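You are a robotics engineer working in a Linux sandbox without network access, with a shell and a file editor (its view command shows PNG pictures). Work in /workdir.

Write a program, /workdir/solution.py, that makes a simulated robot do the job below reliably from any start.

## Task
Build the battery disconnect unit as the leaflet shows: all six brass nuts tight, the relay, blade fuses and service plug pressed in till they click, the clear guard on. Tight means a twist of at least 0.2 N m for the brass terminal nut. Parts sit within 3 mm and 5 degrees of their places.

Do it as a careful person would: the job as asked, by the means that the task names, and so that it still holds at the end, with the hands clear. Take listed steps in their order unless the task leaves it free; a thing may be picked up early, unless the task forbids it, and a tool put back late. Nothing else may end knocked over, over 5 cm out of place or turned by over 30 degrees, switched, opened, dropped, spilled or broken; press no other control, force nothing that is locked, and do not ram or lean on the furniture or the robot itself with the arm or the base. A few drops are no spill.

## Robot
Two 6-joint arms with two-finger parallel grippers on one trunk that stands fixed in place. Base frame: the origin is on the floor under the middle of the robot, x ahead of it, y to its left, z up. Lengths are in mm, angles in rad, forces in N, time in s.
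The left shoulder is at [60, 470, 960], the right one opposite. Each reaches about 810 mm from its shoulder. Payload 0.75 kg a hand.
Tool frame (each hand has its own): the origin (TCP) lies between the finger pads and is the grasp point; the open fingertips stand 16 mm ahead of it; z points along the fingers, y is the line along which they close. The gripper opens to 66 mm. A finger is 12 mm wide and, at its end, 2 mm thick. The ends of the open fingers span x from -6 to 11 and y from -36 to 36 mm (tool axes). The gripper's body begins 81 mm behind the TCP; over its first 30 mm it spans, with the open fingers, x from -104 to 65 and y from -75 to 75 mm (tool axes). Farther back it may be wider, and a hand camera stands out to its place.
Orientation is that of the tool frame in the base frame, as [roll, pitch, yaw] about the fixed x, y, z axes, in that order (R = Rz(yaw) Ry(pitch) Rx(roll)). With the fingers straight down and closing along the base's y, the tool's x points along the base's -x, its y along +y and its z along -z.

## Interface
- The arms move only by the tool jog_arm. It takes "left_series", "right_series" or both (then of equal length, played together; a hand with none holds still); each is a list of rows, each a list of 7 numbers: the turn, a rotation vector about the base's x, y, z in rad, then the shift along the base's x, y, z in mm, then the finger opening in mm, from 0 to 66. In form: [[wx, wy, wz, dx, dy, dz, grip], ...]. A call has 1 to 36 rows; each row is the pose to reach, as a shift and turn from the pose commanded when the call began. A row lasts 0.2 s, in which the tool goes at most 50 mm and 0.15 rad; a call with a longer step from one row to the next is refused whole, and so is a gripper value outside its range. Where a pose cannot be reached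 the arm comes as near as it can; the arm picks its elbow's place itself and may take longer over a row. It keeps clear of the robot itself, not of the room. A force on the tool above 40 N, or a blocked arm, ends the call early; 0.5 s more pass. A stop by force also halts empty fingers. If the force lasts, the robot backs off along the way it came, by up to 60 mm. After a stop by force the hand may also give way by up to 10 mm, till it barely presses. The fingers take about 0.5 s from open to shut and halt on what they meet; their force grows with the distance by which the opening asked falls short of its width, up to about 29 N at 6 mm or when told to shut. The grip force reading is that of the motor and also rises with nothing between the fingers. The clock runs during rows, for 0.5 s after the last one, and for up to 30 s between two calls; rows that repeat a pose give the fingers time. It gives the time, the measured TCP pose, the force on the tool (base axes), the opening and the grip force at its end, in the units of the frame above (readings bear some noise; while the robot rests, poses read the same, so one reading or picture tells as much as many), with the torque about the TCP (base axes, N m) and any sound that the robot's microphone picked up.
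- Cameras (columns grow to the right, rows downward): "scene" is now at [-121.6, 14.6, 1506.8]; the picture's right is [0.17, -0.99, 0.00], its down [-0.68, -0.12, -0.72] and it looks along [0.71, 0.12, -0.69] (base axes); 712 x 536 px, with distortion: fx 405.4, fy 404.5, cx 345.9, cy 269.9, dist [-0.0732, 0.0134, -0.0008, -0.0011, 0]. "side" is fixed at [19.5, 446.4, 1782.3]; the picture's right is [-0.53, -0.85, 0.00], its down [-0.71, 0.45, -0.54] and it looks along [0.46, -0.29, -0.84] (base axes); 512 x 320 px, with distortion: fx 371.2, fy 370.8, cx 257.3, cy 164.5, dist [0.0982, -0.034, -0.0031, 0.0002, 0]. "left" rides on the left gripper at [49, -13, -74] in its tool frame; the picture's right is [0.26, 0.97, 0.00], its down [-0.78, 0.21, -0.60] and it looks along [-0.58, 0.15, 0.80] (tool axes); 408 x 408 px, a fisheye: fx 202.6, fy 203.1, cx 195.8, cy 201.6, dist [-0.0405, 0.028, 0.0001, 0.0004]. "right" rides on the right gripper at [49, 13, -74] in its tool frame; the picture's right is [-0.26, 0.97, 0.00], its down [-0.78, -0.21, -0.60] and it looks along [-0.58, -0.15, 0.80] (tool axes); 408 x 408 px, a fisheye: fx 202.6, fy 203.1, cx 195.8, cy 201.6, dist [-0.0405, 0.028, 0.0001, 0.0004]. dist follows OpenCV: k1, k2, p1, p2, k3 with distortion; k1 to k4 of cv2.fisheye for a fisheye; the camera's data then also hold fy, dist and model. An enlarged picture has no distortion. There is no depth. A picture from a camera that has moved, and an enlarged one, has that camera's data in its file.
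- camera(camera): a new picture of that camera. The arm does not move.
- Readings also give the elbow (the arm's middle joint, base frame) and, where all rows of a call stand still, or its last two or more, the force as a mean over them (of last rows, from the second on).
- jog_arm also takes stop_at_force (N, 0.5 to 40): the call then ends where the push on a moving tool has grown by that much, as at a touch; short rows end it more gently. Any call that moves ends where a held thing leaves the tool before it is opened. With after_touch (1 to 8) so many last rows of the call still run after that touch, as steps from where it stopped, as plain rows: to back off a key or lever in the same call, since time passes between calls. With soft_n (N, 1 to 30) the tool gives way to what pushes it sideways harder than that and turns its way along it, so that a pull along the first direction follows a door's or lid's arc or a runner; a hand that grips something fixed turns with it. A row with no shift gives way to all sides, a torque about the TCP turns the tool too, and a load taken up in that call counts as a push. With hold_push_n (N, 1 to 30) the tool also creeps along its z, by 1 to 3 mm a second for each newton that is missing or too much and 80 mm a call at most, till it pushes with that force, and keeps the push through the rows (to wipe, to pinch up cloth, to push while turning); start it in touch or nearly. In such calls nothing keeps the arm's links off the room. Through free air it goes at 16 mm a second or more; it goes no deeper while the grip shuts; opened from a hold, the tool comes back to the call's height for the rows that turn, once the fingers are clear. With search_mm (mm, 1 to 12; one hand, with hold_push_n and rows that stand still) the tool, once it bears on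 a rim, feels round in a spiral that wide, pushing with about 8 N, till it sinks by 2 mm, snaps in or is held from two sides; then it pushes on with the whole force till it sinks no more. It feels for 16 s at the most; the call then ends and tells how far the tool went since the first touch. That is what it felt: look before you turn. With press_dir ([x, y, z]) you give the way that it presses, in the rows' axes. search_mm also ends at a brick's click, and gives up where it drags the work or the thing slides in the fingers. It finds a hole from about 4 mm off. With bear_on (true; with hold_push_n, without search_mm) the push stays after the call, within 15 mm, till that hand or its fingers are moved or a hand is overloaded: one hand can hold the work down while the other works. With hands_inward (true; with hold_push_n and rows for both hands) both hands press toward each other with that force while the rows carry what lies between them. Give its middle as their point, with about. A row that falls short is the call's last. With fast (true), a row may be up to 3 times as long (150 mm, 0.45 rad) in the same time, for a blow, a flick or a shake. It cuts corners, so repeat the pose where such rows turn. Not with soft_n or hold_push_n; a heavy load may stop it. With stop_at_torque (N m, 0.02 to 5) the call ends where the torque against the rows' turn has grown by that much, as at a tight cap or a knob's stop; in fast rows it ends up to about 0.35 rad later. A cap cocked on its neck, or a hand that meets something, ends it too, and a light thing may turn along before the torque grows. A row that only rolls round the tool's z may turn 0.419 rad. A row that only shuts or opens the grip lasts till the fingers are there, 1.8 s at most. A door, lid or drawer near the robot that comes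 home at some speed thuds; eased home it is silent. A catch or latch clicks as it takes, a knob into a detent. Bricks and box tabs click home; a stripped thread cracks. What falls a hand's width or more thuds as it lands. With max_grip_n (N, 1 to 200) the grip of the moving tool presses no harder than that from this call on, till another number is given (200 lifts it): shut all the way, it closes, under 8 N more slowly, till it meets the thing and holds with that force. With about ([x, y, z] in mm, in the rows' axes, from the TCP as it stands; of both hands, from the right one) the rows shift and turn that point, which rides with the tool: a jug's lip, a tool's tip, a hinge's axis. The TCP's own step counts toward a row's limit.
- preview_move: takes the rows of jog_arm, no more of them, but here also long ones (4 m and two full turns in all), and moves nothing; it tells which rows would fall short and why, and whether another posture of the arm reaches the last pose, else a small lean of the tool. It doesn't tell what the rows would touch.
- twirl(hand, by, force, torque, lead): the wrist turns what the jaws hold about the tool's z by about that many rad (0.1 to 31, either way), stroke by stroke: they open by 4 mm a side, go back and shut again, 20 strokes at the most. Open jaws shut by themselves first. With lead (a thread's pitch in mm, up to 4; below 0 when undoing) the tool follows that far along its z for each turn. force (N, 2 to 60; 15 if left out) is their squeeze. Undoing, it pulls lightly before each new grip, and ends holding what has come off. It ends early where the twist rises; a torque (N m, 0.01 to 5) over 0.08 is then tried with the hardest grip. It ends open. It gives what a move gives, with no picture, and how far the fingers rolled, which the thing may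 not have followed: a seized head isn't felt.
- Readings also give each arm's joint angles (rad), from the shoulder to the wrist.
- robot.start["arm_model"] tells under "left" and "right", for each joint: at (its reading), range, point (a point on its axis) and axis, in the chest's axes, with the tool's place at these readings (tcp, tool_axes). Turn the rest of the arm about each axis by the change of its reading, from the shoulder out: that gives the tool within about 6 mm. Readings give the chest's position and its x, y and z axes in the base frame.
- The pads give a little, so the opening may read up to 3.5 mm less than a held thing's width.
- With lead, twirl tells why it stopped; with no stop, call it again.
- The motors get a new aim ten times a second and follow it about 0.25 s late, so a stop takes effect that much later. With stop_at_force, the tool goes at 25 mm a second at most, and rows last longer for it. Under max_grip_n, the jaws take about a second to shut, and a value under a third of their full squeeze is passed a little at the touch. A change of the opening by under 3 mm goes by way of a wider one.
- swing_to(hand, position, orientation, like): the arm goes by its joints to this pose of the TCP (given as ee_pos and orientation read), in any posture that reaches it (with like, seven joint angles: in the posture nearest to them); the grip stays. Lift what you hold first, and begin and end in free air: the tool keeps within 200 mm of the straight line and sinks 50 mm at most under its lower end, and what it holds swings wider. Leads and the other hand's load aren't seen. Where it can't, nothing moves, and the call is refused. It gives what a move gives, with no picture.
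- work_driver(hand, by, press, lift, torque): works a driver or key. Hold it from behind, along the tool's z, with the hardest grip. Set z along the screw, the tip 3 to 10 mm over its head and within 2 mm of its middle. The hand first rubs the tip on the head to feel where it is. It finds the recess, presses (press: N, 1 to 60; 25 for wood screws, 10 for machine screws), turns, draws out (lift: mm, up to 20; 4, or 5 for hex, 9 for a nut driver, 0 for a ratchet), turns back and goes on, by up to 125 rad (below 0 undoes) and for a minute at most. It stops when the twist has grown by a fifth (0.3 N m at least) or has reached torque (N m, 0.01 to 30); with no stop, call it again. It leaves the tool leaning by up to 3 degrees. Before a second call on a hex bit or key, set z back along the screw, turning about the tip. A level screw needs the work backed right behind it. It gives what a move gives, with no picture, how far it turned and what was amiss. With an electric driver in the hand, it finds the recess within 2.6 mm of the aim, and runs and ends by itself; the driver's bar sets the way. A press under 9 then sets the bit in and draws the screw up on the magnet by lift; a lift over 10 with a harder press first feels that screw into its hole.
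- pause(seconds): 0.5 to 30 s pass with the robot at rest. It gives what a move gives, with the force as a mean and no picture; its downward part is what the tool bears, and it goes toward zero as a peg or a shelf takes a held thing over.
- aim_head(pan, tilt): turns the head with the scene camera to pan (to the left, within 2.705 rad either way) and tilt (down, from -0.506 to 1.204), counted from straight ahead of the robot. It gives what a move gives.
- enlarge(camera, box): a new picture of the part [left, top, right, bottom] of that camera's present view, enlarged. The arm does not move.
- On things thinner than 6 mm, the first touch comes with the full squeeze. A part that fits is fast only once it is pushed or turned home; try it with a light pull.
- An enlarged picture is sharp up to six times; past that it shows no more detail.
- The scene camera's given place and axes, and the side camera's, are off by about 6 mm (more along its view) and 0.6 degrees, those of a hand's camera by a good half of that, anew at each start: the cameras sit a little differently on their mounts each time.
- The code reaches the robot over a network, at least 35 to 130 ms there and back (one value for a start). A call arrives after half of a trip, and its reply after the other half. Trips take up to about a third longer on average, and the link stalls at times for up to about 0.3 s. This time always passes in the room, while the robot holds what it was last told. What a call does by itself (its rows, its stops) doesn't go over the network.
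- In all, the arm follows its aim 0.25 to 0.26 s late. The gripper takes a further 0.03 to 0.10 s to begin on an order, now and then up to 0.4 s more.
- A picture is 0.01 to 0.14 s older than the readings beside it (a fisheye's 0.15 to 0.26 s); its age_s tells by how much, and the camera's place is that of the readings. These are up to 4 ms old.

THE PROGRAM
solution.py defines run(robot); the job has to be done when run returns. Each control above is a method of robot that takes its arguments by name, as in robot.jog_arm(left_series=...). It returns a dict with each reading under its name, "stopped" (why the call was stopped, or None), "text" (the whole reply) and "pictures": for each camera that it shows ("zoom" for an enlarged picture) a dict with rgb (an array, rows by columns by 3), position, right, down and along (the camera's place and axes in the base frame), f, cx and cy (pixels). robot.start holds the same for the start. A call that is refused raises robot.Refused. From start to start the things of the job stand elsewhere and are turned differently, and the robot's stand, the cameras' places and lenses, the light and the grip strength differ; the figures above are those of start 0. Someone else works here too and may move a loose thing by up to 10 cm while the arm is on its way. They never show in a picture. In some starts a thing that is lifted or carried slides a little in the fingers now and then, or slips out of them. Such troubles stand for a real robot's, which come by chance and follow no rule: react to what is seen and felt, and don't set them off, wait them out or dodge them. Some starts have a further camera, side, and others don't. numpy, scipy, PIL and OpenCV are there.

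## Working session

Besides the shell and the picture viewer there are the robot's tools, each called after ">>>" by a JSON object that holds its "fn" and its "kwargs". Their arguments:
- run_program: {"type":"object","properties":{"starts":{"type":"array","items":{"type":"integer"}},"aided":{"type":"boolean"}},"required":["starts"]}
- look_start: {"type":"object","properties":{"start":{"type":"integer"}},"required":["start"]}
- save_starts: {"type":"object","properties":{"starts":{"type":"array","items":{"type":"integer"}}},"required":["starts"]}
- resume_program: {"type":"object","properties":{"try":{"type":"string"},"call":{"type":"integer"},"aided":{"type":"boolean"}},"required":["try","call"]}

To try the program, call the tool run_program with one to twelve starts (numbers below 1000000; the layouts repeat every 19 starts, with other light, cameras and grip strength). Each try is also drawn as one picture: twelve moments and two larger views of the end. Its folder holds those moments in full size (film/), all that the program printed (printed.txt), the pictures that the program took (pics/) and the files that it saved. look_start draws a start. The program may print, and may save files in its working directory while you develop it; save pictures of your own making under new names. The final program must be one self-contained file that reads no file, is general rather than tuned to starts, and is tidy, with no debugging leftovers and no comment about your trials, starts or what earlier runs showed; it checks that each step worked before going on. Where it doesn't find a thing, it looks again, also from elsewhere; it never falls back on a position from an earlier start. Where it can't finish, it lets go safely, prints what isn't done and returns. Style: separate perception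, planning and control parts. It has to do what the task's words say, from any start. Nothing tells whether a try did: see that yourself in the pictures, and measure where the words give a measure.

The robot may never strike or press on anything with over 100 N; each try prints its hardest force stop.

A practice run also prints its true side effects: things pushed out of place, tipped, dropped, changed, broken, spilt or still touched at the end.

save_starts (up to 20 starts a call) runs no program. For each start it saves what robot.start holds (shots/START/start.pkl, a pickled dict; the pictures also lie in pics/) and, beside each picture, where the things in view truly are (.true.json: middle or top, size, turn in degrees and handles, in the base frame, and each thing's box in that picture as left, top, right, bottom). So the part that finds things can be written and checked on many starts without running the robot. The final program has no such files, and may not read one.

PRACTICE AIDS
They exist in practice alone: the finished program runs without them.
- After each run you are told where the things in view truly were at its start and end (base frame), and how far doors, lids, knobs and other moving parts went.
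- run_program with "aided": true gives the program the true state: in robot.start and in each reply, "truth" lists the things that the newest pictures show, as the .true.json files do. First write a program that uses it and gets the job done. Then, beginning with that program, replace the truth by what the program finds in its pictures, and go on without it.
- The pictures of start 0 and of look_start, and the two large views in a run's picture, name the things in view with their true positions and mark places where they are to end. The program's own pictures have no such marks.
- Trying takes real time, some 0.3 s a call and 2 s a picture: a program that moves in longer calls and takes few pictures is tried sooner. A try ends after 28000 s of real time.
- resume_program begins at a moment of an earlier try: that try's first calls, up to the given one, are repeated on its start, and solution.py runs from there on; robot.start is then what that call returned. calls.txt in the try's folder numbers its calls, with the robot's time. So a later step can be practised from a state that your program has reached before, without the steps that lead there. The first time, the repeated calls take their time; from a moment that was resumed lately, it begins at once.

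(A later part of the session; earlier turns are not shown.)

```bash
cd /workdir; cut -c1-170 runs/028_start4/printed.txt | head -230
```

```text
[46 72s f0] calibrated 9 [0.16 0.19 0.23 0.41 0.93 0.33 0.21 0.9  0.14]
[75 126s f0] calibrated 9 [0.55 0.21 0.57 0.36 0.94 0.4  0.47 0.24 0.35]
[76 130s f0] == chassis
[78 136s f1] take nut right off 1.0 2.8 tilt 8 up 0.0
   at grasp [ 0.47 -0.41 -0.02 -0.02 -0.12  0.02] width 25.1 26.8 26.3
   held q 0.61 [-0.68  0.13  0.08 -0.97 -0.54  0.27]
   held q 0.63 [-0.   -0.05 -0.06  0.36 -0.38  0.15]
   left q 0.63 [ 0.09 -0.1   0.45  0.59 -1.3   0.09]
[93 154s f5] take resistor right off 1.3 1.0 tilt 1 up 0.0
   at grasp [-0.06  0.98 -0.46  0.15 -0.25 -0.11] width 14.9 13.7 25.8
   held q 0.49 [ 0.2  -0.17 -0.16 -0.65 -0.07 -0.12]
   held q 0.46 [-0.07 -0.3   2.24 -0.7   0.94  0.29]
   left q 0.46 [-0.69  0.84  1.61  1.92 -0.31  0.52]
   shows nut 0.38
[131 196s f9] tow grip 23.8 1.4142976676512222
[134 207s f9] tow grip 23.3 1.500373965665464
[136 216s f9] towed [-108.27   -0.46    0.  ] [-108.22   -2.05   -0.52] None [array([ 17.3, -13.7,  -7.5]), array([19.8, 13.8, -6. ])]
[146 240s f10] == back contactor
[146 240s f10] plan 4.1 (True, 'right')
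[149 245s f11] take contactor right off 0.7 0.3 tilt 38 up 0.0
   at grasp [-0.78  0.68 -0.04  0.15  0.02 -0.07] width 41.7 41.4 26.6
   held q 0.51 [-0.44 -0.86 -0.09  0.28  0.01 -0.41]
   held q 0.63 [ 0.93 -0.2  -0.99  0.45  0.57 -0.28]
   aim [ 1.05 -0.39  0.17  0.08 -0.21 -0.2 ] [ 1.06 -0.28  0.14]
   enter 0 15.2 [ 1.04  0.08  6.59  0.01 -0.39  0.11] [5.2 2.3 2.8]
   press 2 [-0.06  0.38 -0.07  0.16 -0.09  0.04] [-5.  -4.6  7.2] []
   left q 0.57 [ 0.02 -0.15  0.06 -0.11  0.05  0.13]
[170 271s f15] seated back contactor True [ 0.63  0.16  0.08 -0.03 -0.37  0.2 ] []
[170 271s f15] == front contactor
[170 271s f15] plan 1.1 (True, 'right')
[174 280s f16] take contactor right off 0.7 0.3 tilt 22 up 0.0
   at grasp [-0.02 -0.81 -0.74 -0.3  -0.02  0.17] width 41.7 41.4 25.7
   held q 0.57 [ 0.54  0.77 -0.82 -0.96 -0.02  0.12]
   held q 0.64 [ 0.41 -0.06  0.03  0.18  0.54 -0.11]
   aim [ 0.43  0.13 -0.17  0.29 -0.67 -0.13] [ 0.29  0.16 -0.25]
   enter 0 15.2 [ 1.33 -0.79  6.7  -0.23 -0.37  0.05] [0.7 1.1 2.9]
   press 2 [-0.49  0.53  0.22  0.19 -0.09  0.02] [1.7 0.8 9.1] []
   left q 0.62 [-0.18 -1.08 -0.5  -0.15 -0.1  -0.15]
[195 301s f20] seated front contactor True [ 0.36  0.57 -0.07  0.35 -0.2  -0.09] []
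[195 301s f20] == main fuse
[195 301s f20] plan 2.4 (True, 'right')
[198 308s f21] take main fuse right off 4.8 0.9 tilt 38 up 0.0
[198 308s f21] plan 2.4 (True, 'right')
[201 310s f22] take main fuse right off 0.3 1.0 tilt 38 up 0.0
   at grasp [-0.2  -0.14 -0.44 -0.2  -0.15  0.06] width 25.2 25.8 25.9
   held q 0.58 [ 0.13  0.06 -1.01 -0.62  0.39  0.79]
   held q 0.59 [-0.05 -0.03  0.05  0.61 -0.11 -0.21]
   aim [ 0.47 -0.95 -0.2   0.12  0.02  0.12] [ 0.7  -0.66 -0.58]
   enter 0 12.2 [ 0.14 -0.93  3.41  0.2  -0.22 -0.08] [2.  2.4 4.1]
   press 2 [-0.86  0.77  0.16  0.11  0.02  0.1 ] [-20.7 -17.6   7.7] []
   left q 0.62 [-0.44 -0.36  0.49 -0.34 -0.77  0.13]
[222 330s f26] seated main fuse True [-0.72  0.24  0.75  0.87 -0.35  0.12] []
[222 330s f26] == current sensor
[222 330s f26] plan 0.7 (True, 'right')
[225 335s f27] take current sensor right off 0.1 0.2 tilt 23 up 0.0
   at grasp [ 1.09  0.34  0.09 -0.01 -0.2  -0.02] width 28.9 29.8 25.8
   held q 0.59 [-0.35 -0.21 -0.22 -0.27 -0.27 -0.26]
   held q 0.60 [ 0.01  0.05 -0.18  1.26  0.01  0.68]
   aim [ 0.   -0.08 -0.38  0.36  0.32 -0.08] [ 0.03 -0.2  -0.11]
   enter 0 12.2 [ 0.97 -0.11  5.1  -0.06 -0.18 -0.15] [-2.2 -0.2  4.4]
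   press 2 [ 0.57  0.99 -0.02  0.2  -0.13 -0.27] [-1.5 -2.1  7.6] []
   left q 0.62 [-0.26 -0.05 -0.04  0.04  0.44 -0.04]
[245 356s f31] seated current sensor True [ 0.71  0.62 -0.06 -0.24 -0.08 -0.32] []
[245 356s f31] == back left nut
[245 356s f31] plan 0.3 (True, 'left')
[249 368s f32] take nut left off 1.1 0.2 tilt 15 up 0.0
   at grasp [-0.8  -0.04  0.08  0.1   0.25  0.08] width 25.1 26.8 26.8
   held q 0.53 [ 0.66 -0.21 -1.44  1.14  1.94 -0.81]
   held q 0.63 [-0.07 -0.32 -0.34  1.38 -1.03  1.38]
   aim [ 0.92 -0.5   0.49  0.32 -0.02 -0.12] [ 1.01 -0.37  0.32]
   enter 0 8.9 [ 1.71  0.07  8.03  0.2  -0.28 -0.52] [ 1.  -1.5 11.1]
   enter 1 8.9 [ 1.93  0.63  8.03  0.28 -0.54 -0.17] [10.  -9.  11.9]
   enter 2 8.9 [ 1.75  0.32  8.23  0.24 -0.61 -0.13] [ 6.7 -6.5 10.1]
   enter 3 8.9 [ 1.43  0.4   8.12  0.07 -0.11  0.08] [-0.1  0.9  9. ]
   enter 4 8.9 [ 1.89  0.43  8.02  0.32 -0.48 -0.27] [  9.8 -10.2  11.5]
   enter 5 8.9 [ 2.08  0.22  8.08  0.51 -0.3  -0.21] [ 1.1 -0.1  8.5]
   held q 0.57 [-1.85 -0.14 -0.44  2.41  0.99 -4.82]
   aim [ 1.11 -0.44  0.48  0.12  0.14 -0.87] [ 0.77 -0.23  0.37]
   enter 0 8.9 [ 0.7  -0.22  7.9   0.31 -0.1  -0.06] [ 8.  -7.2 12.2]
   enter 1 8.9 [ 0.65 -0.23  7.9   0.29  0.01 -0.18] [ 8.1 -7.5 13.6]
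   enter 2 8.9 [ 0.58 -0.44  8.01  0.29 -0.05 -0.35] [-6.9  5.8  7.4]
   enter 3 8.9 [ 0.62 -0.24  7.94  0.04  0.14 -0.41] [ 3.  -1.7 12.3]
   enter 4 8.9 [ 0.7  -0.23  7.9   0.31 -0.1  -0.23] [ 12.5 -11.1  12.2]
   enter 5 8.9 [ 0.46 -0.38  8.22  0.15  0.22 -0.21] [-12.   11.5   8.5]
   held q 0.54 [-0.24 -0.37  0.94  2.15  1.4  -0.52]
   aim [ 0.02  0.37  0.92  1.34  0.72 -0.08] [0.04 0.55 0.28]
   aim [ 0.08 -0.13  0.34  1.07  0.66 -0.39] [-0.05  0.66  0.21]
   enter 0 8.9 [-0.03 -0.45  7.66  0.07 -0.04 -0.2 ] [ 3.3 -3.1 10.7]
   left q 0.57 [ 0.03 -0.05 -1.29 -0.83 -1.77  0.75]
[291 428s f41] seated back left nut True [ 0.02 -0.54  6.67  1.81 -0.93  0.38] []
[291 428s f41] == back left nut tight
   left q 0.58 [ 0.24 -0.16  1.48  0.52  0.21  0.25]
[294 432s f42] strokes left 45 tilt 0 [-0.54  0.44  8.54]
   ! 334 jog_arm None stopped in row 3 (left hand): the held thing left the tool; the commanded pose is now the measured one
Trouble: the fingers missed the nut.
[339 511s f42] trouble
   shows nut 0.39
   left q 0.46 [ 1.06 -0.85 -9.21 -0.52 -0.72  0.16]
[365 528s f45] strokes left 45 tilt 0 [ 0.5  -0.42 -0.67]
   resists after 6 25.2 19.2 [-0.48, -0.34, 0.32]
   ! 378 jog_arm None stopped in row 5 (left hand): the held thing left the tool; the commanded pose is now the measured one
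Trouble: the fingers missed the nut.
[383 546s f45] trouble
   shows nut 0.39
   left q 0.48 [ 0.1  -0.1   0.64  0.3  -0.17  2.76]
[409 564s f48] strokes left 45 tilt 0 [ 0.61 -0.51 -0.02]
   resists after 43 25.3 23.5 [-0.41, -0.58, 1.22]
   ! 422 jog_arm None stopped in row 4 (left hand): the held thing left the tool; the commanded pose is now the measured one
   ! 428 jog_arm None stopped in row 3 (left hand): the held thing left the tool; the commanded pose is now the measured one
   ! 434 jog_arm None stopped in row 4 (left hand): the held thing left the tool; the commanded pose is now the measured one
Trouble: the fingers missed the nut.
[439 594s f48] trouble
   shows nut 0.39
   left q 0.56 [ 0.13 -0.51  0.7   0.01  0.71 -7.36]
[465 611s f51] strokes left 45 tilt 0 [ 0.75 -1.    0.68]
   resists after 12 24.5 18.8 [-0.22, 0.06, 0.33]
   resists after 42 24.4 20.4 [-0.08, -0.37, 0.83]
   left q 0.46 [-2.94  2.61  0.01 -1.01  1.57  1.8 ]
[485 630s f52] screwed 2 strokes 1.8 turns 2 True [-2.19  1.61  0.01]
[485 630s f52] == back middle nut
[485 630s f52] plan 1.7 (True, 'left')
[488 637s f53] take nut left off 0.6 1.2 tilt 23 up 0.0
   at grasp [ 0.9   0.88  0.12  0.18 -0.16 -0.05] width 25.0 26.8 26.0
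   held q 0.64 [ 0.88  0.06 -0.65 -0.5   0.33 -0.86]
   held q 0.58 [ 0.25  0.02 -0.33 -0.22 -0.05 -0.27]
   aim [-1.08  2.14  0.06 -0.22  0.04  0.51] [-0.57  0.87 -0.36]
   aim [ 0.47 -0.45 -0.09  0.27 -0.26 -0.27] [-0.08  0.85 -0.38]
   enter 0 8.9 [-0.44 -0.44  7.56  0.11  0.09 -0.01] [-0.7  1.4  9. ]
   left q 0.64 [-0.43  0.47  0.42  0.14 -0.06  3.01]
[507 655s f58] seated back middle nut True [-1.06 -0.78  8.09  0.24  0.25  2.85] []
[507 655s f58] == back middle nut tight
   left q 0.59 [ 0.72 -0.89 -0.33 -0.96 -0.16  0.25]
[511 667s f59] strokes right 13 tilt 17 [-0.63  1.62  7.64]
   resists after 27 24.0 24.0 [-0.29, 0.48, 0.52]
   resists after 4 25.3 25.5 [-0.24, 0.38, 0.12]
   left q 0.58 [ 0.26 -0.87  0.69 -0.7   0.09 -7.81]
[625 928s f60] screwed 26 strokes 6.5 turns 2 True [-0.37  0.75  0.69]
[625 928s f60] == back right nut
[625 928s f60] plan 0.1 (True, 'right')
[628 931s f61] take nut right off 1.9 1.5 tilt 8 up 0.0
   at grasp [ 0.08 -0.95  0.05  0.06  0.08 -0.08] width 24.7 26.8 25.9
   held q 0.57 [ 0.8   0.16 -1.46 -0.69  0.46  0.49]
   held q 0.56 [ 0.06 -0.11  0.05  0.42  0.49  0.94]
   aim [ 1.11  2.68  0.41 -0.12  0.18  0.71] [ 0.21  1.38 -0.07]
   aim [ 0.04  0.19  0.13 -0.04 -0.    0.  ] [ 0.41  1.54 -0.04]
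   enter 0 8.9 [ 0.46  0.85  7.49  0.28  0.04 -0.08] [ 5.8  5.5 12.3]
   left q 0.62 [-0.66 -0.06  0.63 -0.1  -1.26 -4.31]
[653 957s f66] seated back right nut True [ 0.43  0.09  8.23  1.5  -0.25 -4.39] []
[653 957s f66] == back right nut tight
   left q 0.59 [ 0.18  0.05 -0.41  0.6   0.65 -0.77]
[656 959s f67] strokes right 46 tilt 0 [1.59 2.49 8.35]
   resists after 214 26.0 22.4 [-0.29, 0.15, 0.15]
   resists after 38 26.2 20.1 [0.4, -0.45, 0.11]
   left q 0.49 [ 0.25 -0.75  1.57 -1.39 -0.19  6.72]
[706 1041s f68] screwed 8 strokes 7.5 turns 2 True [1.84 1.74 1.57]
[706 1041s f68] == front left nut
[706 1041s f68] plan 3.8 (True, 'left')
[709 1050s f69] take nut left off 2.7 6.7 tilt 39 up 0.0
[709 1050s f69] plan 7.4 (False, 'left')
[712 1053s f70] take nut left off 2.9 7.0 tilt 15 up 0.0
[712 1053s f70] plan 4.0 (True, 'left')
[714 1056s f71] take nut left off 1.6 6.0 tilt 39 up 0.0
[714 1056s f71] plan 3.9 (True, 'left')
[716 1057s f72] take nut left off 0.8 1.0 tilt 39 up 0.0
   at grasp [5.94 6.55 5.05 1.27 0.48 1.1 ] width 24.0 26.8 25.7
   held q 0.60 [ 5.3  -1.16 -2.35  4.42 -0.37  3.4 ]
   held q 0.71 [ 0.08 -0.2  -0.12  1.1  -0.17  0.52]
   aim [-0.55  1.18 -0.15 -0.11 -0.    0.7 ] [ 0.33  1.3  -0.01]
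   enter 0 8.9 [-16.46  25.24  23.66  -3.68   0.09  -3.74] [-12.4   7.5   5.8]
   enter 1 8.9 [-16.76  25.2   24.15  -3.85   0.17  -3.57] [-11.6   8.1   5.2]
   enter 2 8.9 [-16.55  23.59  22.76  -3.79   0.39  -3.51] [-13.2   6.1   4.3]
   enter 3 8.9 [-16.28  25.3   24.17  -3.9    0.36  -3.6 ] [-11.5   7.9   4.7]
   enter 4 8.9 [-16.96  23.69  23.82  -3.74   0.22  -3.71] [-12.8   7.2   5.6]
   enter 5 8.9 [-15.34  24.45  24.39  -3.67   0.21  -3.45] [-12.4   8.4   5.2]
   held q 0.71 [ 0.16 -0.11  0.19  0.3   0.06  0.44]
   aim [-0.58  1.25  0.08  0.01 -0.12  0.69] [ 0.06  1.19 -0.08]
   enter 0 8.9 [-15.9   24.96  23.75  -3.83   0.15  -3.34] [-13.6   7.4   4.9]
   enter 1 8.9 [-15.9   25.53  24.59  -3.81   0.05  -3.76] [-8.   5.1  5.5]
   enter 2 8.9 [-16.18  23.17  24.22  -3.86   0.22  -3.67] [-11.9   7.9   5.1]
   enter 3 8.9 [-15.86  24.85  23.35  -3.8    0.16  -3.69] [-11.7   8.1   4.7]
   enter 4 8.9 [-18.75  23.39  23.61  -3.92   0.34  -3.69] [-9.6  6.8  5.2]
   enter 5 8.9 [-14.84  23.97  23.5   -3.65   0.2   -3.51] [-11.4   6.9   5.1]
   held q 0.71 [ 0.29 -0.13 -0.13  0.36 -0.03  0.46]
   aim [-0.28  1.28  0.2  -0.18  0.11  0.63] [0.21 1.35 0.38]
   enter 0 8.9 [-16.46  23.88  24.62  -3.71   0.09  -3.62] [-9.7  6.6  5.5]
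   enter 1 8.9 [-16.55  24.82  24.11  -3.81   0.16  -3.53] [-10.9   7.7   5.3]
   enter 2 8.9 [-17.    23.54  23.49  -3.75  -0.02  -3.78] [-12.9   7.4   6.2]
   enter 3 8.9 [-16.63  25.1   23.35  -3.81   0.11  -3.7 ] [-13.3   7.4   5.7]
   enter 4 8.9 [-18.16  23.63  23.21  -3.79  -0.03  -3.65] [-10.1   6.    4.9]
   enter 5 8.9 [-16.23  23.51  25.5   -3.71   0.1   -3.68] [-13.2   7.7   5. ]
Trouble: the front left nut did not go in.
[762 1169s f79] trouble
   held q 0.56 [-0.    0.09  0.78 -0.51  0.53 -0.1 ]
   left q 0.03 [ 2.56  0.25 -0.31 -1.28 -4.72 -5.38]
   shows nut 0.38
[793 1189s f84] plan 0.0 (True, 'left')
[796 1196s f85] take nut left off 0.2 11.6 tilt 1 up 0.0
[796 1196s f85] plan 0.0 (True, 'left')
[799 1199s f86] take nut left off 0.4 2.5 tilt 1 up 0.0
   at grasp [ 7.09  5.13  5.57 -0.07 -1.21  0.5 ] width 0.1 26.8 20.8
Trouble: the fingers did not close on the nut.
[804 1206s f86] trouble
   shows nut 0.02
   gone: nut
   shows nut 0.38
[827 1213s f88] plan 0.0 (True, 'left')
[830 1220s f89] take nut left off 0.4 1.1 tilt 1 up 0.0
   at grasp [ 7.89  4.3   6.81  1.3  -0.31  0.43] width 8.5 26.8 26.0
Trouble: the fingers did not close on the nut.
[835 1228s f89] trouble
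   shows nut 0.37
[858 1235s f91] plan 0.0 (True, 'left')
[861 1242s f92] take nut left off 8.7 1.5 tilt 1 up 0.0
[861 1242s f92] plan 0.0 (True, 'left')
[864 1244s f93] take nut left off 0.6 1.3 tilt 1 up 0.0
   at grasp [ 9.73  3.04  9.67  0.36 -1.97  0.06] width 0.1 26.8 20.4
Trouble: the fingers did not close on the nut.
[869 1251s f93] trouble
   shows nut 0.37
   shows nut 0.17
   gone: nut
[892 1259s f95] plan 0.0 (True, 'left')
[895 1268s f96] take nut left off 0.4 1.2 tilt 0 up 0.0
   at grasp [ 6.75  5.19  5.17 -0.78 -1.05  0.25] width 23.8 26.8 25.5
   held q 0.56 [ 0.71 -0.88 -0.7   1.73  2.19  1.53]
   held q 0.58 [-0.15 -0.04 -0.22  0.05 -2.    0.19]
   aim [ 1.28  0.23  0.38 -0.06  0.36  0.02] [0.67 0.31 0.08]
   enter 0 8.9 [-12.39  24.91  24.21  -0.19  -5.29   0.9 ] [ 2.6 -2.5  4.9]
   enter 1 8.9 [-12.69  25.75  25.07  -0.36  -5.01   1.03] [ 1.6 -0.9  5.7]
   enter 2 8.9 [-13.23  23.69  23.42  -0.62  -4.84   0.93] [-1.4  2.7  4.7]
```

```bash
cd /workdir; cut -c1-150 runs/028_start6/printed.txt | sed -n '3,400p' | grep -v "^   held q" | head -190; sed -n '714,735p' runs/028_start4/calls.txt | cut -c1-250
```

```text
[72 124s f0] == chassis
[75 130s f1] take nut right off 0.7 3.8 tilt 15 up 0.0
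   at grasp [ 0.5  -0.51  0.96 -0.11 -0.06 -0.09] width 26.0 26.8 33.1
   left q 0.53 [-0.33 -0.02 -1.47 -1.03 -0.69  0.13]
[104 171s f5] tow grip 23.0 1.4570492471126075
[107 182s f5] tow grip 23.5 1.4881039852537252
[109 191s f5] towed [-107.25    0.72    0.  ] [-106.49    0.89   -0.15] None [array([18.3, -8.6, -5.3]), array([17.9, 10.7, -7.6])]
[118 214s f6] == back contactor
[118 214s f6] plan 3.0 (True, 'right')
[121 218s f7] take contactor right off 0.6 1.0 tilt 30 up 0.0
   at grasp [ 0.36 -0.89 -0.17 -0.1  -0.13  0.4 ] width 41.4 41.4 33.1
   aim [-0.47  0.25  0.37 -0.11 -0.39  0.25] [0.02 0.04 0.22]
   enter 0 15.2 [ 1.19 -1.    8.52 -0.1  -0.01  0.06] [-0.1  2.   3.9]
   press 2 [-0.44  1.35 -0.2   0.3  -0.06  0.13] [-2.2 -3.9  7.9] []
   left q 0.61 [-0.01  0.49  0.02  0.33 -0.66  0.25]
[141 240s f11] seated back contactor True [-1.12  1.08 -0.28  0.93  0.33  0.38] []
[141 240s f11] == front contactor
[141 240s f11] plan 1.7 (True, 'right')
[144 248s f12] take contactor right off 0.6 0.4 tilt 23 up 0.0
   at grasp [ 0.37 -0.95  0.64  0.03 -0.06 -0.17] width 41.4 41.4 32.9
   aim [-0.53 -0.36 -0.06  0.49 -0.39  0.08] [-0.21 -0.4   0.07]
   enter 0 15.2 [ 0.47 -0.45  8.18 -0.15 -0.17 -0.18] [0.2 0.8 4.1]
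   press 2 [-0.08 -0.2  -0.23 -0.1  -0.07 -0.09] [4.1 3.3 8.7] []
   left q 0.63 [ 0.21 -0.69  0.81 -0.12 -0.55 -0.11]
[165 269s f16] seated front contactor True [ 0.56 -0.21  0.48  0.37 -0.1  -0.16] []
[165 269s f16] == main fuse
[165 269s f16] plan 4.4 (True, 'right')
[168 277s f17] take main fuse right off 5.3 1.0 tilt 39 up 0.0
[168 277s f17] plan 4.3 (True, 'right')
[171 279s f18] take main fuse right off 0.4 0.3 tilt 39 up 0.0
   at grasp [ 0.43 -0.76 -0.27 -0.13 -0.25  0.05] width 24.2 25.8 33.0
   aim [ 0.05  0.11  0.27 -0.14  0.07 -0.04] [0.04 0.06 0.34]
   enter 0 12.2 [ 1.15 -0.69  4.49  0.14 -0.32  0.27] [3.2 1.6 5.7]
   press 2 [-0.17 -0.7   0.26  0.23  0.2   0.44] [-6.7 -7.7  7.9] []
   left q 0.61 [-0.36 -0.32  0.12 -0.28 -0.4   0.  ]
[192 300s f22] seated main fuse True [-0.01 -1.25  0.29  0.65 -0.04  0.44] []
[192 300s f22] == current sensor
[192 300s f22] plan 2.0 (True, 'right')
[196 309s f23] take current sensor right off 13.2 0.4 tilt 38 up 0.0
[196 309s f23] plan 2.0 (True, 'right')
[199 311s f24] take current sensor right off 0.4 0.2 tilt 38 up 0.0
   at grasp [-0.03 -0.76 -0.3  -0.23 -0.05  0.14] width 29.5 29.8 32.8
   aim [-0.11  0.23 -0.32  0.16  0.17  0.08] [ 0.37 -0.05  0.03]
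   enter 0 12.2 [ 0.45 -0.35  4.57  0.01 -0.3   0.07] [0.3 1.2 4.2]
   press 2 [ 0.58 -0.6  -0.5  -0.15 -0.06 -0.04] [-13.5 -14.3   7.2] []
   left q 0.62 [-0.31  0.27 -0.17  0.22  0.36  0.08]
[220 333s f28] seated current sensor True [ 0.36 -1.28 -0.78 -0.62  0.02  0.11] []
[220 333s f28] == back left nut
[220 333s f28] plan 0.3 (True, 'left')
[224 341s f29] take nut left off 1.0 1.4 tilt 15 up 0.0
   at grasp [ 0.17 -0.81 -0.37 -0.18  0.27 -0.1 ] width 26.3 26.8 33.4
   aim [-0.25  0.41 -0.1   0.21 -0.04  0.1 ] [ 0.08  0.43 -0.48]
   enter 0 8.9 [ 0.06  0.09  7.81 -0.04  0.03 -0.08] [ 6.2 -4.5 12. ]
   enter 1 8.9 [-0.19 -0.53  7.91 -0.04  0.03 -0.08] [-4.1  4.4 10.8]
   enter 2 8.9 [ 0.   -0.35  8.02  0.12  0.02 -0.11] [ 0.1  0.5 10.4]
   enter 3 8.9 [ 0.04 -0.35  8.08 -0.09  0.22 -0.12] [-6.5  5.8 10. ]
   enter 4 8.9 [ 0.02 -0.03  7.64  0.12 -0.13 -0.13] [ 6.6 -7.2 12. ]
   left q 0.68 [-0.7   0.54  0.31 -0.01 -0.33  0.62]
[245 370s f33] seated back left nut True [-0.58 -0.91  8.23  0.37 -0.03  0.43] []
[245 370s f33] == back left nut tight
   left q 0.59 [ 1.   -0.44 -0.41 -0.5  -1.14 -0.83]
[249 379s f34] strokes left 46 tilt 0 [-0.03  0.63  7.62]
   ! 284 jog_arm None stopped in row 15 (left hand): the held thing left the tool; the commanded pose is now the measured one
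Trouble: the fingers missed the nut.
[289 458s f34] trouble
   left q 0.54 [ 0.69 -0.57 -9.09  0.6  -0.73 -3.93]
[307 477s f37] strokes left 46 tilt 0 [ 0.71  0.06 -1.47]
   resists after 22 25.7 25.0 [0.32, 0.22, 0.09]
   ! 322 jog_arm None stopped in row 3 (left hand): the force on the tool passed its limit at 40 N (the readings are from after the stop); the command
   resists after 31 25.8 24.2 [0.33, 0.31, 0.02]
   left q 0.54 [ 0.03 -0.17 -0.2  -1.09  0.61  5.55]
[328 500s f38] screwed 2 strokes 1.9 turns 2 True [ 0.74 -0.12 -0.2 ]
[328 500s f38] == back middle nut
[328 500s f38] plan 2.0 (True, 'left')
[331 510s f39] take nut left off 0.9 9.0 tilt 27 up 0.0
[331 510s f39] plan 1.9 (True, 'left')
Trouble: the nut is not where it was.
[333 512s f40] trouble
[348 520s f42] plan 1.9 (True, 'left')
[350 529s f43] take nut left off 0.5 2.8 tilt 30 up 0.0
   at grasp [-0.28  0.25 -0.62  0.03  0.    0.23] width 24.1 26.8 32.7
   aim [-0.11  0.18 -0.79  0.84 -0.21  0.23] [0.2  0.54 0.06]
   enter 0 8.9 [-0.31  0.17  8.07  0.07 -0.01 -0.15] [ 0.4  0.7 10.3]
   enter 1 8.9 [-0.03  0.33  8.07  0.12  0.01 -0.13] [ 3.1 -0.1 10.7]
   enter 2 8.9 [-0.7  -0.11  8.37  0.3   0.09 -0.02] [ 3.2 -0.9 10.2]
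   enter 3 8.9 [-0.26  0.37  7.95  0.07  0.11 -0.13] [-9.3 11.   9.5]
   enter 4 8.9 [-0.51  0.08  8.07  0.21  0.05 -0.18] [ 3.  -3.   9.4]
   enter 5 8.9 [-0.45  0.26  8.05  0.17  0.15 -0.19] [ 1.9  1.5 11.3]
   aim [-0.25  0.22 -0.64  0.59 -0.66  0.24] [0.23 0.47 0.05]
   enter 0 8.9 [-0.73 -0.16  8.03  0.17  0.09  0.03] [ 3.1 -1.3 10.2]
   enter 1 8.9 [-0.3  -0.23  8.13  0.18  0.09 -0.2 ] [-6.7  6.   9.2]
   enter 2 8.9 [-0.56  0.15  8.08  0.4  -0.05 -0.1 ] [ 4.4 -0.9  9.5]
   enter 3 8.9 [-0.36  0.22  8.09 -0.11  0.16 -0.51] [ 1.3  0.3 10.6]
   enter 4 8.9 [-0.42 -0.06  8.07  0.34 -0.02 -0.13] [ 2.5 -1.  10.2]
   enter 5 8.9 [ 0.12  0.28  8.11  0.09  0.17 -0.23] [ 5.5 -1.4 12.7]
   aim [-0.07  0.64 -0.32  0.82 -0.28 -0.06] [ 0.24  0.76 -0.03]
   enter 0 8.9 [-0.65  1.81  9.7   0.52 -0.38  0.14] [-13.7  12.2   6.8]
   enter 1 8.9 [ 0.15  0.62  8.55  0.37 -0.25 -0.2 ] [ 6.  -2.6 12.8]
   enter 2 8.9 [ 0.14  0.48  8.71  0.27 -0.06  0.01] [ 1.4  0.2 11.4]
   enter 3 8.9 [ 0.23  0.79  8.49  0.05 -0.14 -0.36] [ 5.5 -1.4 13.7]
   enter 4 8.9 [-0.63  0.3   8.77  0.5  -0.32  0.09] [-1.9  2.   7.7]
   enter 5 8.9 [-0.38  0.48  8.58  0.23  0.05  0.01] [ 2.1 -0.1 10.7]
Trouble: the back middle nut did not go in.
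[395 597s f50] trouble
   left q 0.48 [ 2.01  0.35 -2.21 -0.11 -5.77 -0.88]
[416 622s f54] plan 1.9 (True, 'left')
[419 628s f55] take nut left off 0.5 2.4 tilt 29 up 0.0
   at grasp [ 0.27  0.83 -0.78  0.08 -0.12  0.09] width 24.3 26.8 33.3
   aim [ 0.45  0.14 -0.67  1.59  0.32  0.07] [ 0.57  0.35 -0.32]
   aim [-0.63  0.07  0.68 -0.25 -0.53 -0.03] [0.18 0.55 0.1 ]
   enter 0 8.9 [-0.37  0.4   8.25  0.08  0.15  0.02] [-7.1  8.5 10.1]
   enter 1 8.9 [-0.22  0.77  8.28  0.22  0.09 -0.1 ] [-0.3  1.2  9.2]
   enter 2 8.9 [-0.85  0.22  8.48  0.24  0.04  0.08] [-1.2  3.1  9.2]
   enter 3 8.9 [-0.47  0.53  8.34 -0.    0.12 -0.32] [-4.1  6.2 11.1]
   enter 4 8.9 [-0.47  0.57  8.11  0.3  -0.05 -0.2 ] [ 7.7 -6.2  9.6]
   enter 5 8.9 [-0.21  0.75  8.17  0.18  0.07 -0.12] [ 3.8 -0.7 12.4]
   aim [-0.09  0.41 -0.69  1.27 -0.04 -0.28] [ 0.07  0.66 -0.12]
   enter 0 8.9 [ 0.32  0.42  8.55  0.22 -0.05 -0.51] [ 4.6 -1.2 11.7]
   enter 1 8.9 [ 0.36  0.76  8.6   0.36 -0.17 -0.06] [ 4.  -2.1 10. ]
   enter 2 8.9 [ 0.49  0.03  8.69  0.18 -0.25  0.  ] [-0.6  3.3  7.9]
   enter 3 8.9 [ 0.44  0.84  8.74  0.11  0.02 -0.15] [-0.1  2.3 11.1]
   enter 4 8.9 [ 0.15  0.86  8.83  0.41 -0.28  0.  ] [-0.5  1.6  9. ]
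   enter 5 8.9 [ 0.95  0.97  8.73  0.4  -0.28  0.  ] [ 5.  -3.2 11.3]
   aim [ 0.41  0.18 -0.92  0.57 -0.13 -0.11] [ 0.58  0.52 -0.12]
   enter 0 8.9 [-0.71 -0.6   7.96 -0.11  0.18 -0.17] [-4.1  5.  11. ]
   enter 1 8.9 [-0.32 -0.42  8.09 -0.06  0.07 -0.22] [-7.2  7.7  8.8]
   enter 2 8.9 [-0.39 -0.6   8.04  0.21 -0.05 -0.1 ] [-2.7  2.9  8. ]
   enter 3 8.9 [-0.26 -0.08  7.81 -0.07 -0.05 -0.13] [ 2.9 -0.6 11.8]
   enter 4 8.9 [-0.42 -0.32  8.05  0.09 -0.16 -0.01] [0.3 0.6 7.8]
   enter 5 8.9 [-0.25 -0.19  7.89 -0.02  0.09 -0.19] [ 2.7 -0.8 10.5]
Trouble: the back middle nut did not go in.
[469 690s f63] trouble
   left q 0.26 [ 0.15 -1.13 -0.92 -2.95  0.97 -0.33]
   shows nut 0.00
   gone: nut
[490 715s f67] plan 1.8 (True, 'left')
Trouble: the nut is not where it was.
[492 722s f68] trouble
[507 729s f70] plan 1.9 (True, 'left')
[509 737s f71] take nut left off 0.7 3.5 tilt 28 up 0.0
   at grasp [-0.4   0.04  0.25  0.04 -0.01  0.25] width 24.6 26.8 32.6
   aim [-0.03  0.3  -0.64 -0.28 -0.22 -0.28] [ 0.4   0.33 -0.01]
   enter 0 8.9 [-0.36  0.03  8.11  0.16 -0.33 -0.53] [ 7.  -6.1 11.7]
   enter 1 8.9 [-0.22  0.33  8.11  0.24 -0.27 -0.19] [ 9.9 -6.7  9.1]
   enter 2 8.9 [-0.21  0.24  8.21  0.24 -0.27 -0.08] [12.6 -8.6  9.9]
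   enter 3 8.9 [-0.27  0.3   8.25  0.   -0.02 -0.19] [-2.9  4.4  8.6]
   enter 4 8.9 [-0.87 -0.21  8.58  0.13 -0.17 -0.13] [ 5.8 -4.2  9.7]
   enter 5 8.9 [-0.13  0.32  8.39 -0.08 -0.2  -0.07] [11.5 -7.2 10.8]
   aim [-0.16  0.93 -0.32 -0.45 -0.16  0.04] [0.33 0.84 0.01]
   enter 0 8.9 [ 0.21  0.17  7.93  0.36 -0.11 -0.1 ] [-1.6  2.5  7.7]
   enter 1 8.9 [ 0.27  0.57  7.94  0.32 -0.17 -0.12] [ 1.3 -1.6  9.4]
   enter 2 8.9 [ 0.03  0.36  8.19  0.49 -0.37  0.08] [ 1.8 -1.3  8.5]
   enter 3 8.9 [ 0.07  0.7   8.04 -0.08 -0.28 -0.11] [ 7.5 -6.5 12.1]
   enter 4 8.9 [-1.41 -0.11  8.46  0.05 -0.42 -0.04] [-10.    7.9   6.9]
   enter 5 8.9 [-1.24  0.33  8.42  0.21 -0.13 -0.06] [-1.3  2.7  9.2]
   aim [ 0.39  0.82 -0.39 -0.25 -0.16  0.13] [ 0.62  0.62 -0.11]
   enter 0 8.9 [-0.74 -0.1   8.44 -0.2   0.12 -0.18] [-6.1  6.9 10.7]
   enter 1 8.9 [-0.72 -0.1   8.45 -0.14  0.08 -0.38] [ 1.1  1.6 10. ]
   enter 2 8.9 [-0.74 -0.13  8.47  0.16  0.11 -0.05] [-6.5  7.   9.9]
   enter 3 8.9 [-0.64  0.15  8.28 -0.02 -0.02 -0.49] [-7.6 10.2 11.1]
   enter 4 8.9 [-0.7  -0.08  8.42  0.19 -0.11  0.01] [ 2.4  0.5 11. ]
   enter 5 8.9 [-0.63  0.1   8.18  0.09 -0.   -0.44] [ 9.2 -4.8 14.1]
Trouble: the back middle nut did not go in.
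[553 804s f78] trouble
   left q 0.52 [ 1.23 -1.15 -0.94 -1.72 -3.92 -0.6 ]
[574 829s f82] plan 1.7 (True, 'left')
[577 836s f83] take nut left off 0.9 4.3 tilt 30 up 0.0
   at grasp [0.6  0.77 0.32 0.11 0.06 0.07] width 24.1 26.8 33.0
   aim [-0.36 -0.   -0.33 -0.64 -0.25 -0.64] [-0.    0.02  0.17]
   enter 0 8.9 [-0.96  0.07  7.71 -0.27 -0.04  0.06] [0.  0.  9.7]
   enter 1 8.9 [-0.83  0.56  7.74 -0.06 -0.07  0.12] [-5.7  5.1  8. ]
   enter 2 8.9 [-0.88  0.2   7.97  0.35 -0.13  0.07] [ 5.  -2.8  8.6]
   enter 3 8.9 [-0.82  0.31  7.8  -0.09  0.15 -0.  ] [-9.7 10.1  8.8]
   enter 4 8.9 [-1.26  0.04  8.07  0.31 -0.19 -0.01] [ 4.4 -2.7  8.2]
   enter 5 8.9 [-0.91  0.25  7.91  0.02  0.11  0.06] [-10.3   9.2   8.9]
   aim [-0.29  0.75 -0.71 -0.95 -0.19 -0.2 ] [0.24 0.64 0.21]
   enter 0 8.9 [-0.49  0.21  8.    0.25 -0.21 -0.13] [ 5.9 -3.2 10.4]
   enter 1 8.9 [-0.33  0.51  7.98 -0.06 -0.14 -0.14] [ 5.5 -2.6 12.2]
   enter 2 8.9 [-0.32  0.38  8.08  0.14 -0.11 -0.14] [-4.5  5.2  8. ]
   enter 3 8.9 [-0.12  0.45  7.98 -0.07 -0.14 -0.02] [-18.5  15.8   7.9]
   enter 4 8.9 [-0.48  0.32  8.23  0.27 -0.32 -0.19] [0.2 0.8 8. ]
   enter 5 8.9 [-0.45  0.4   8.05 -0.09  0.02  0.09] [ 2.6  0.  10.4]
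   aim [ 0.31  0.59  0.39  0.82 -0.31  0.13] [0.58 0.58 0.25]
   enter 0 8.9 [-1.41  1.75  9.74  0.24 -0.15  0.25] [-4.3  7.4  8.2]
   enter 1 8.9 [-1.12  2.15  9.59  0.42 -0.35  0.11] [-7.2  7.4  7.9]
   enter 2 8.9 [-1.25 -0.31  7.92  0.44 -0.11  0.37] [-7.1  6.4  7.1]
   enter 3 8.9 [-1.19 -0.09  7.74  0.07  0.12 -0.34] [-3.3  6.1 11. ]
   enter 4 8.9 [-1.12 -0.22  7.81  0.06 -0.21 -0.25] [11.8 -6.4 11.9]
   enter 5 8.9 [-1.22 -0.12  7.83  0.25  0.25 -0.18] [ 5.4 -0.1 11.5]
Trouble: the back middle nut did not go in.
714 1055.6 s enlarge
715 1057.2 s jog_arm
716 1057.3 s enlarge
717 1060.2 s jog_arm
718 1061.1 s jog_arm
719 1062.1 s jog_arm
720 1063.0 s jog_arm
721 1064.0 s jog_arm
722 1065.5 s jog_arm
723 1065.6 s enlarge
724 1073.1 s jog_arm
725 1073.1 s enlarge
726 1073.2 s enlarge
727 1075.8 s jog_arm
728 1075.9 s enlarge
729 1075.9 s camera
730 1076.0 s enlarge
731 1081.2 s jog_arm
732 1085.8 s jog_arm
733 1090.5 s jog_arm
734 1094.9 s jog_arm
735 1099.8 s jog_arm
```

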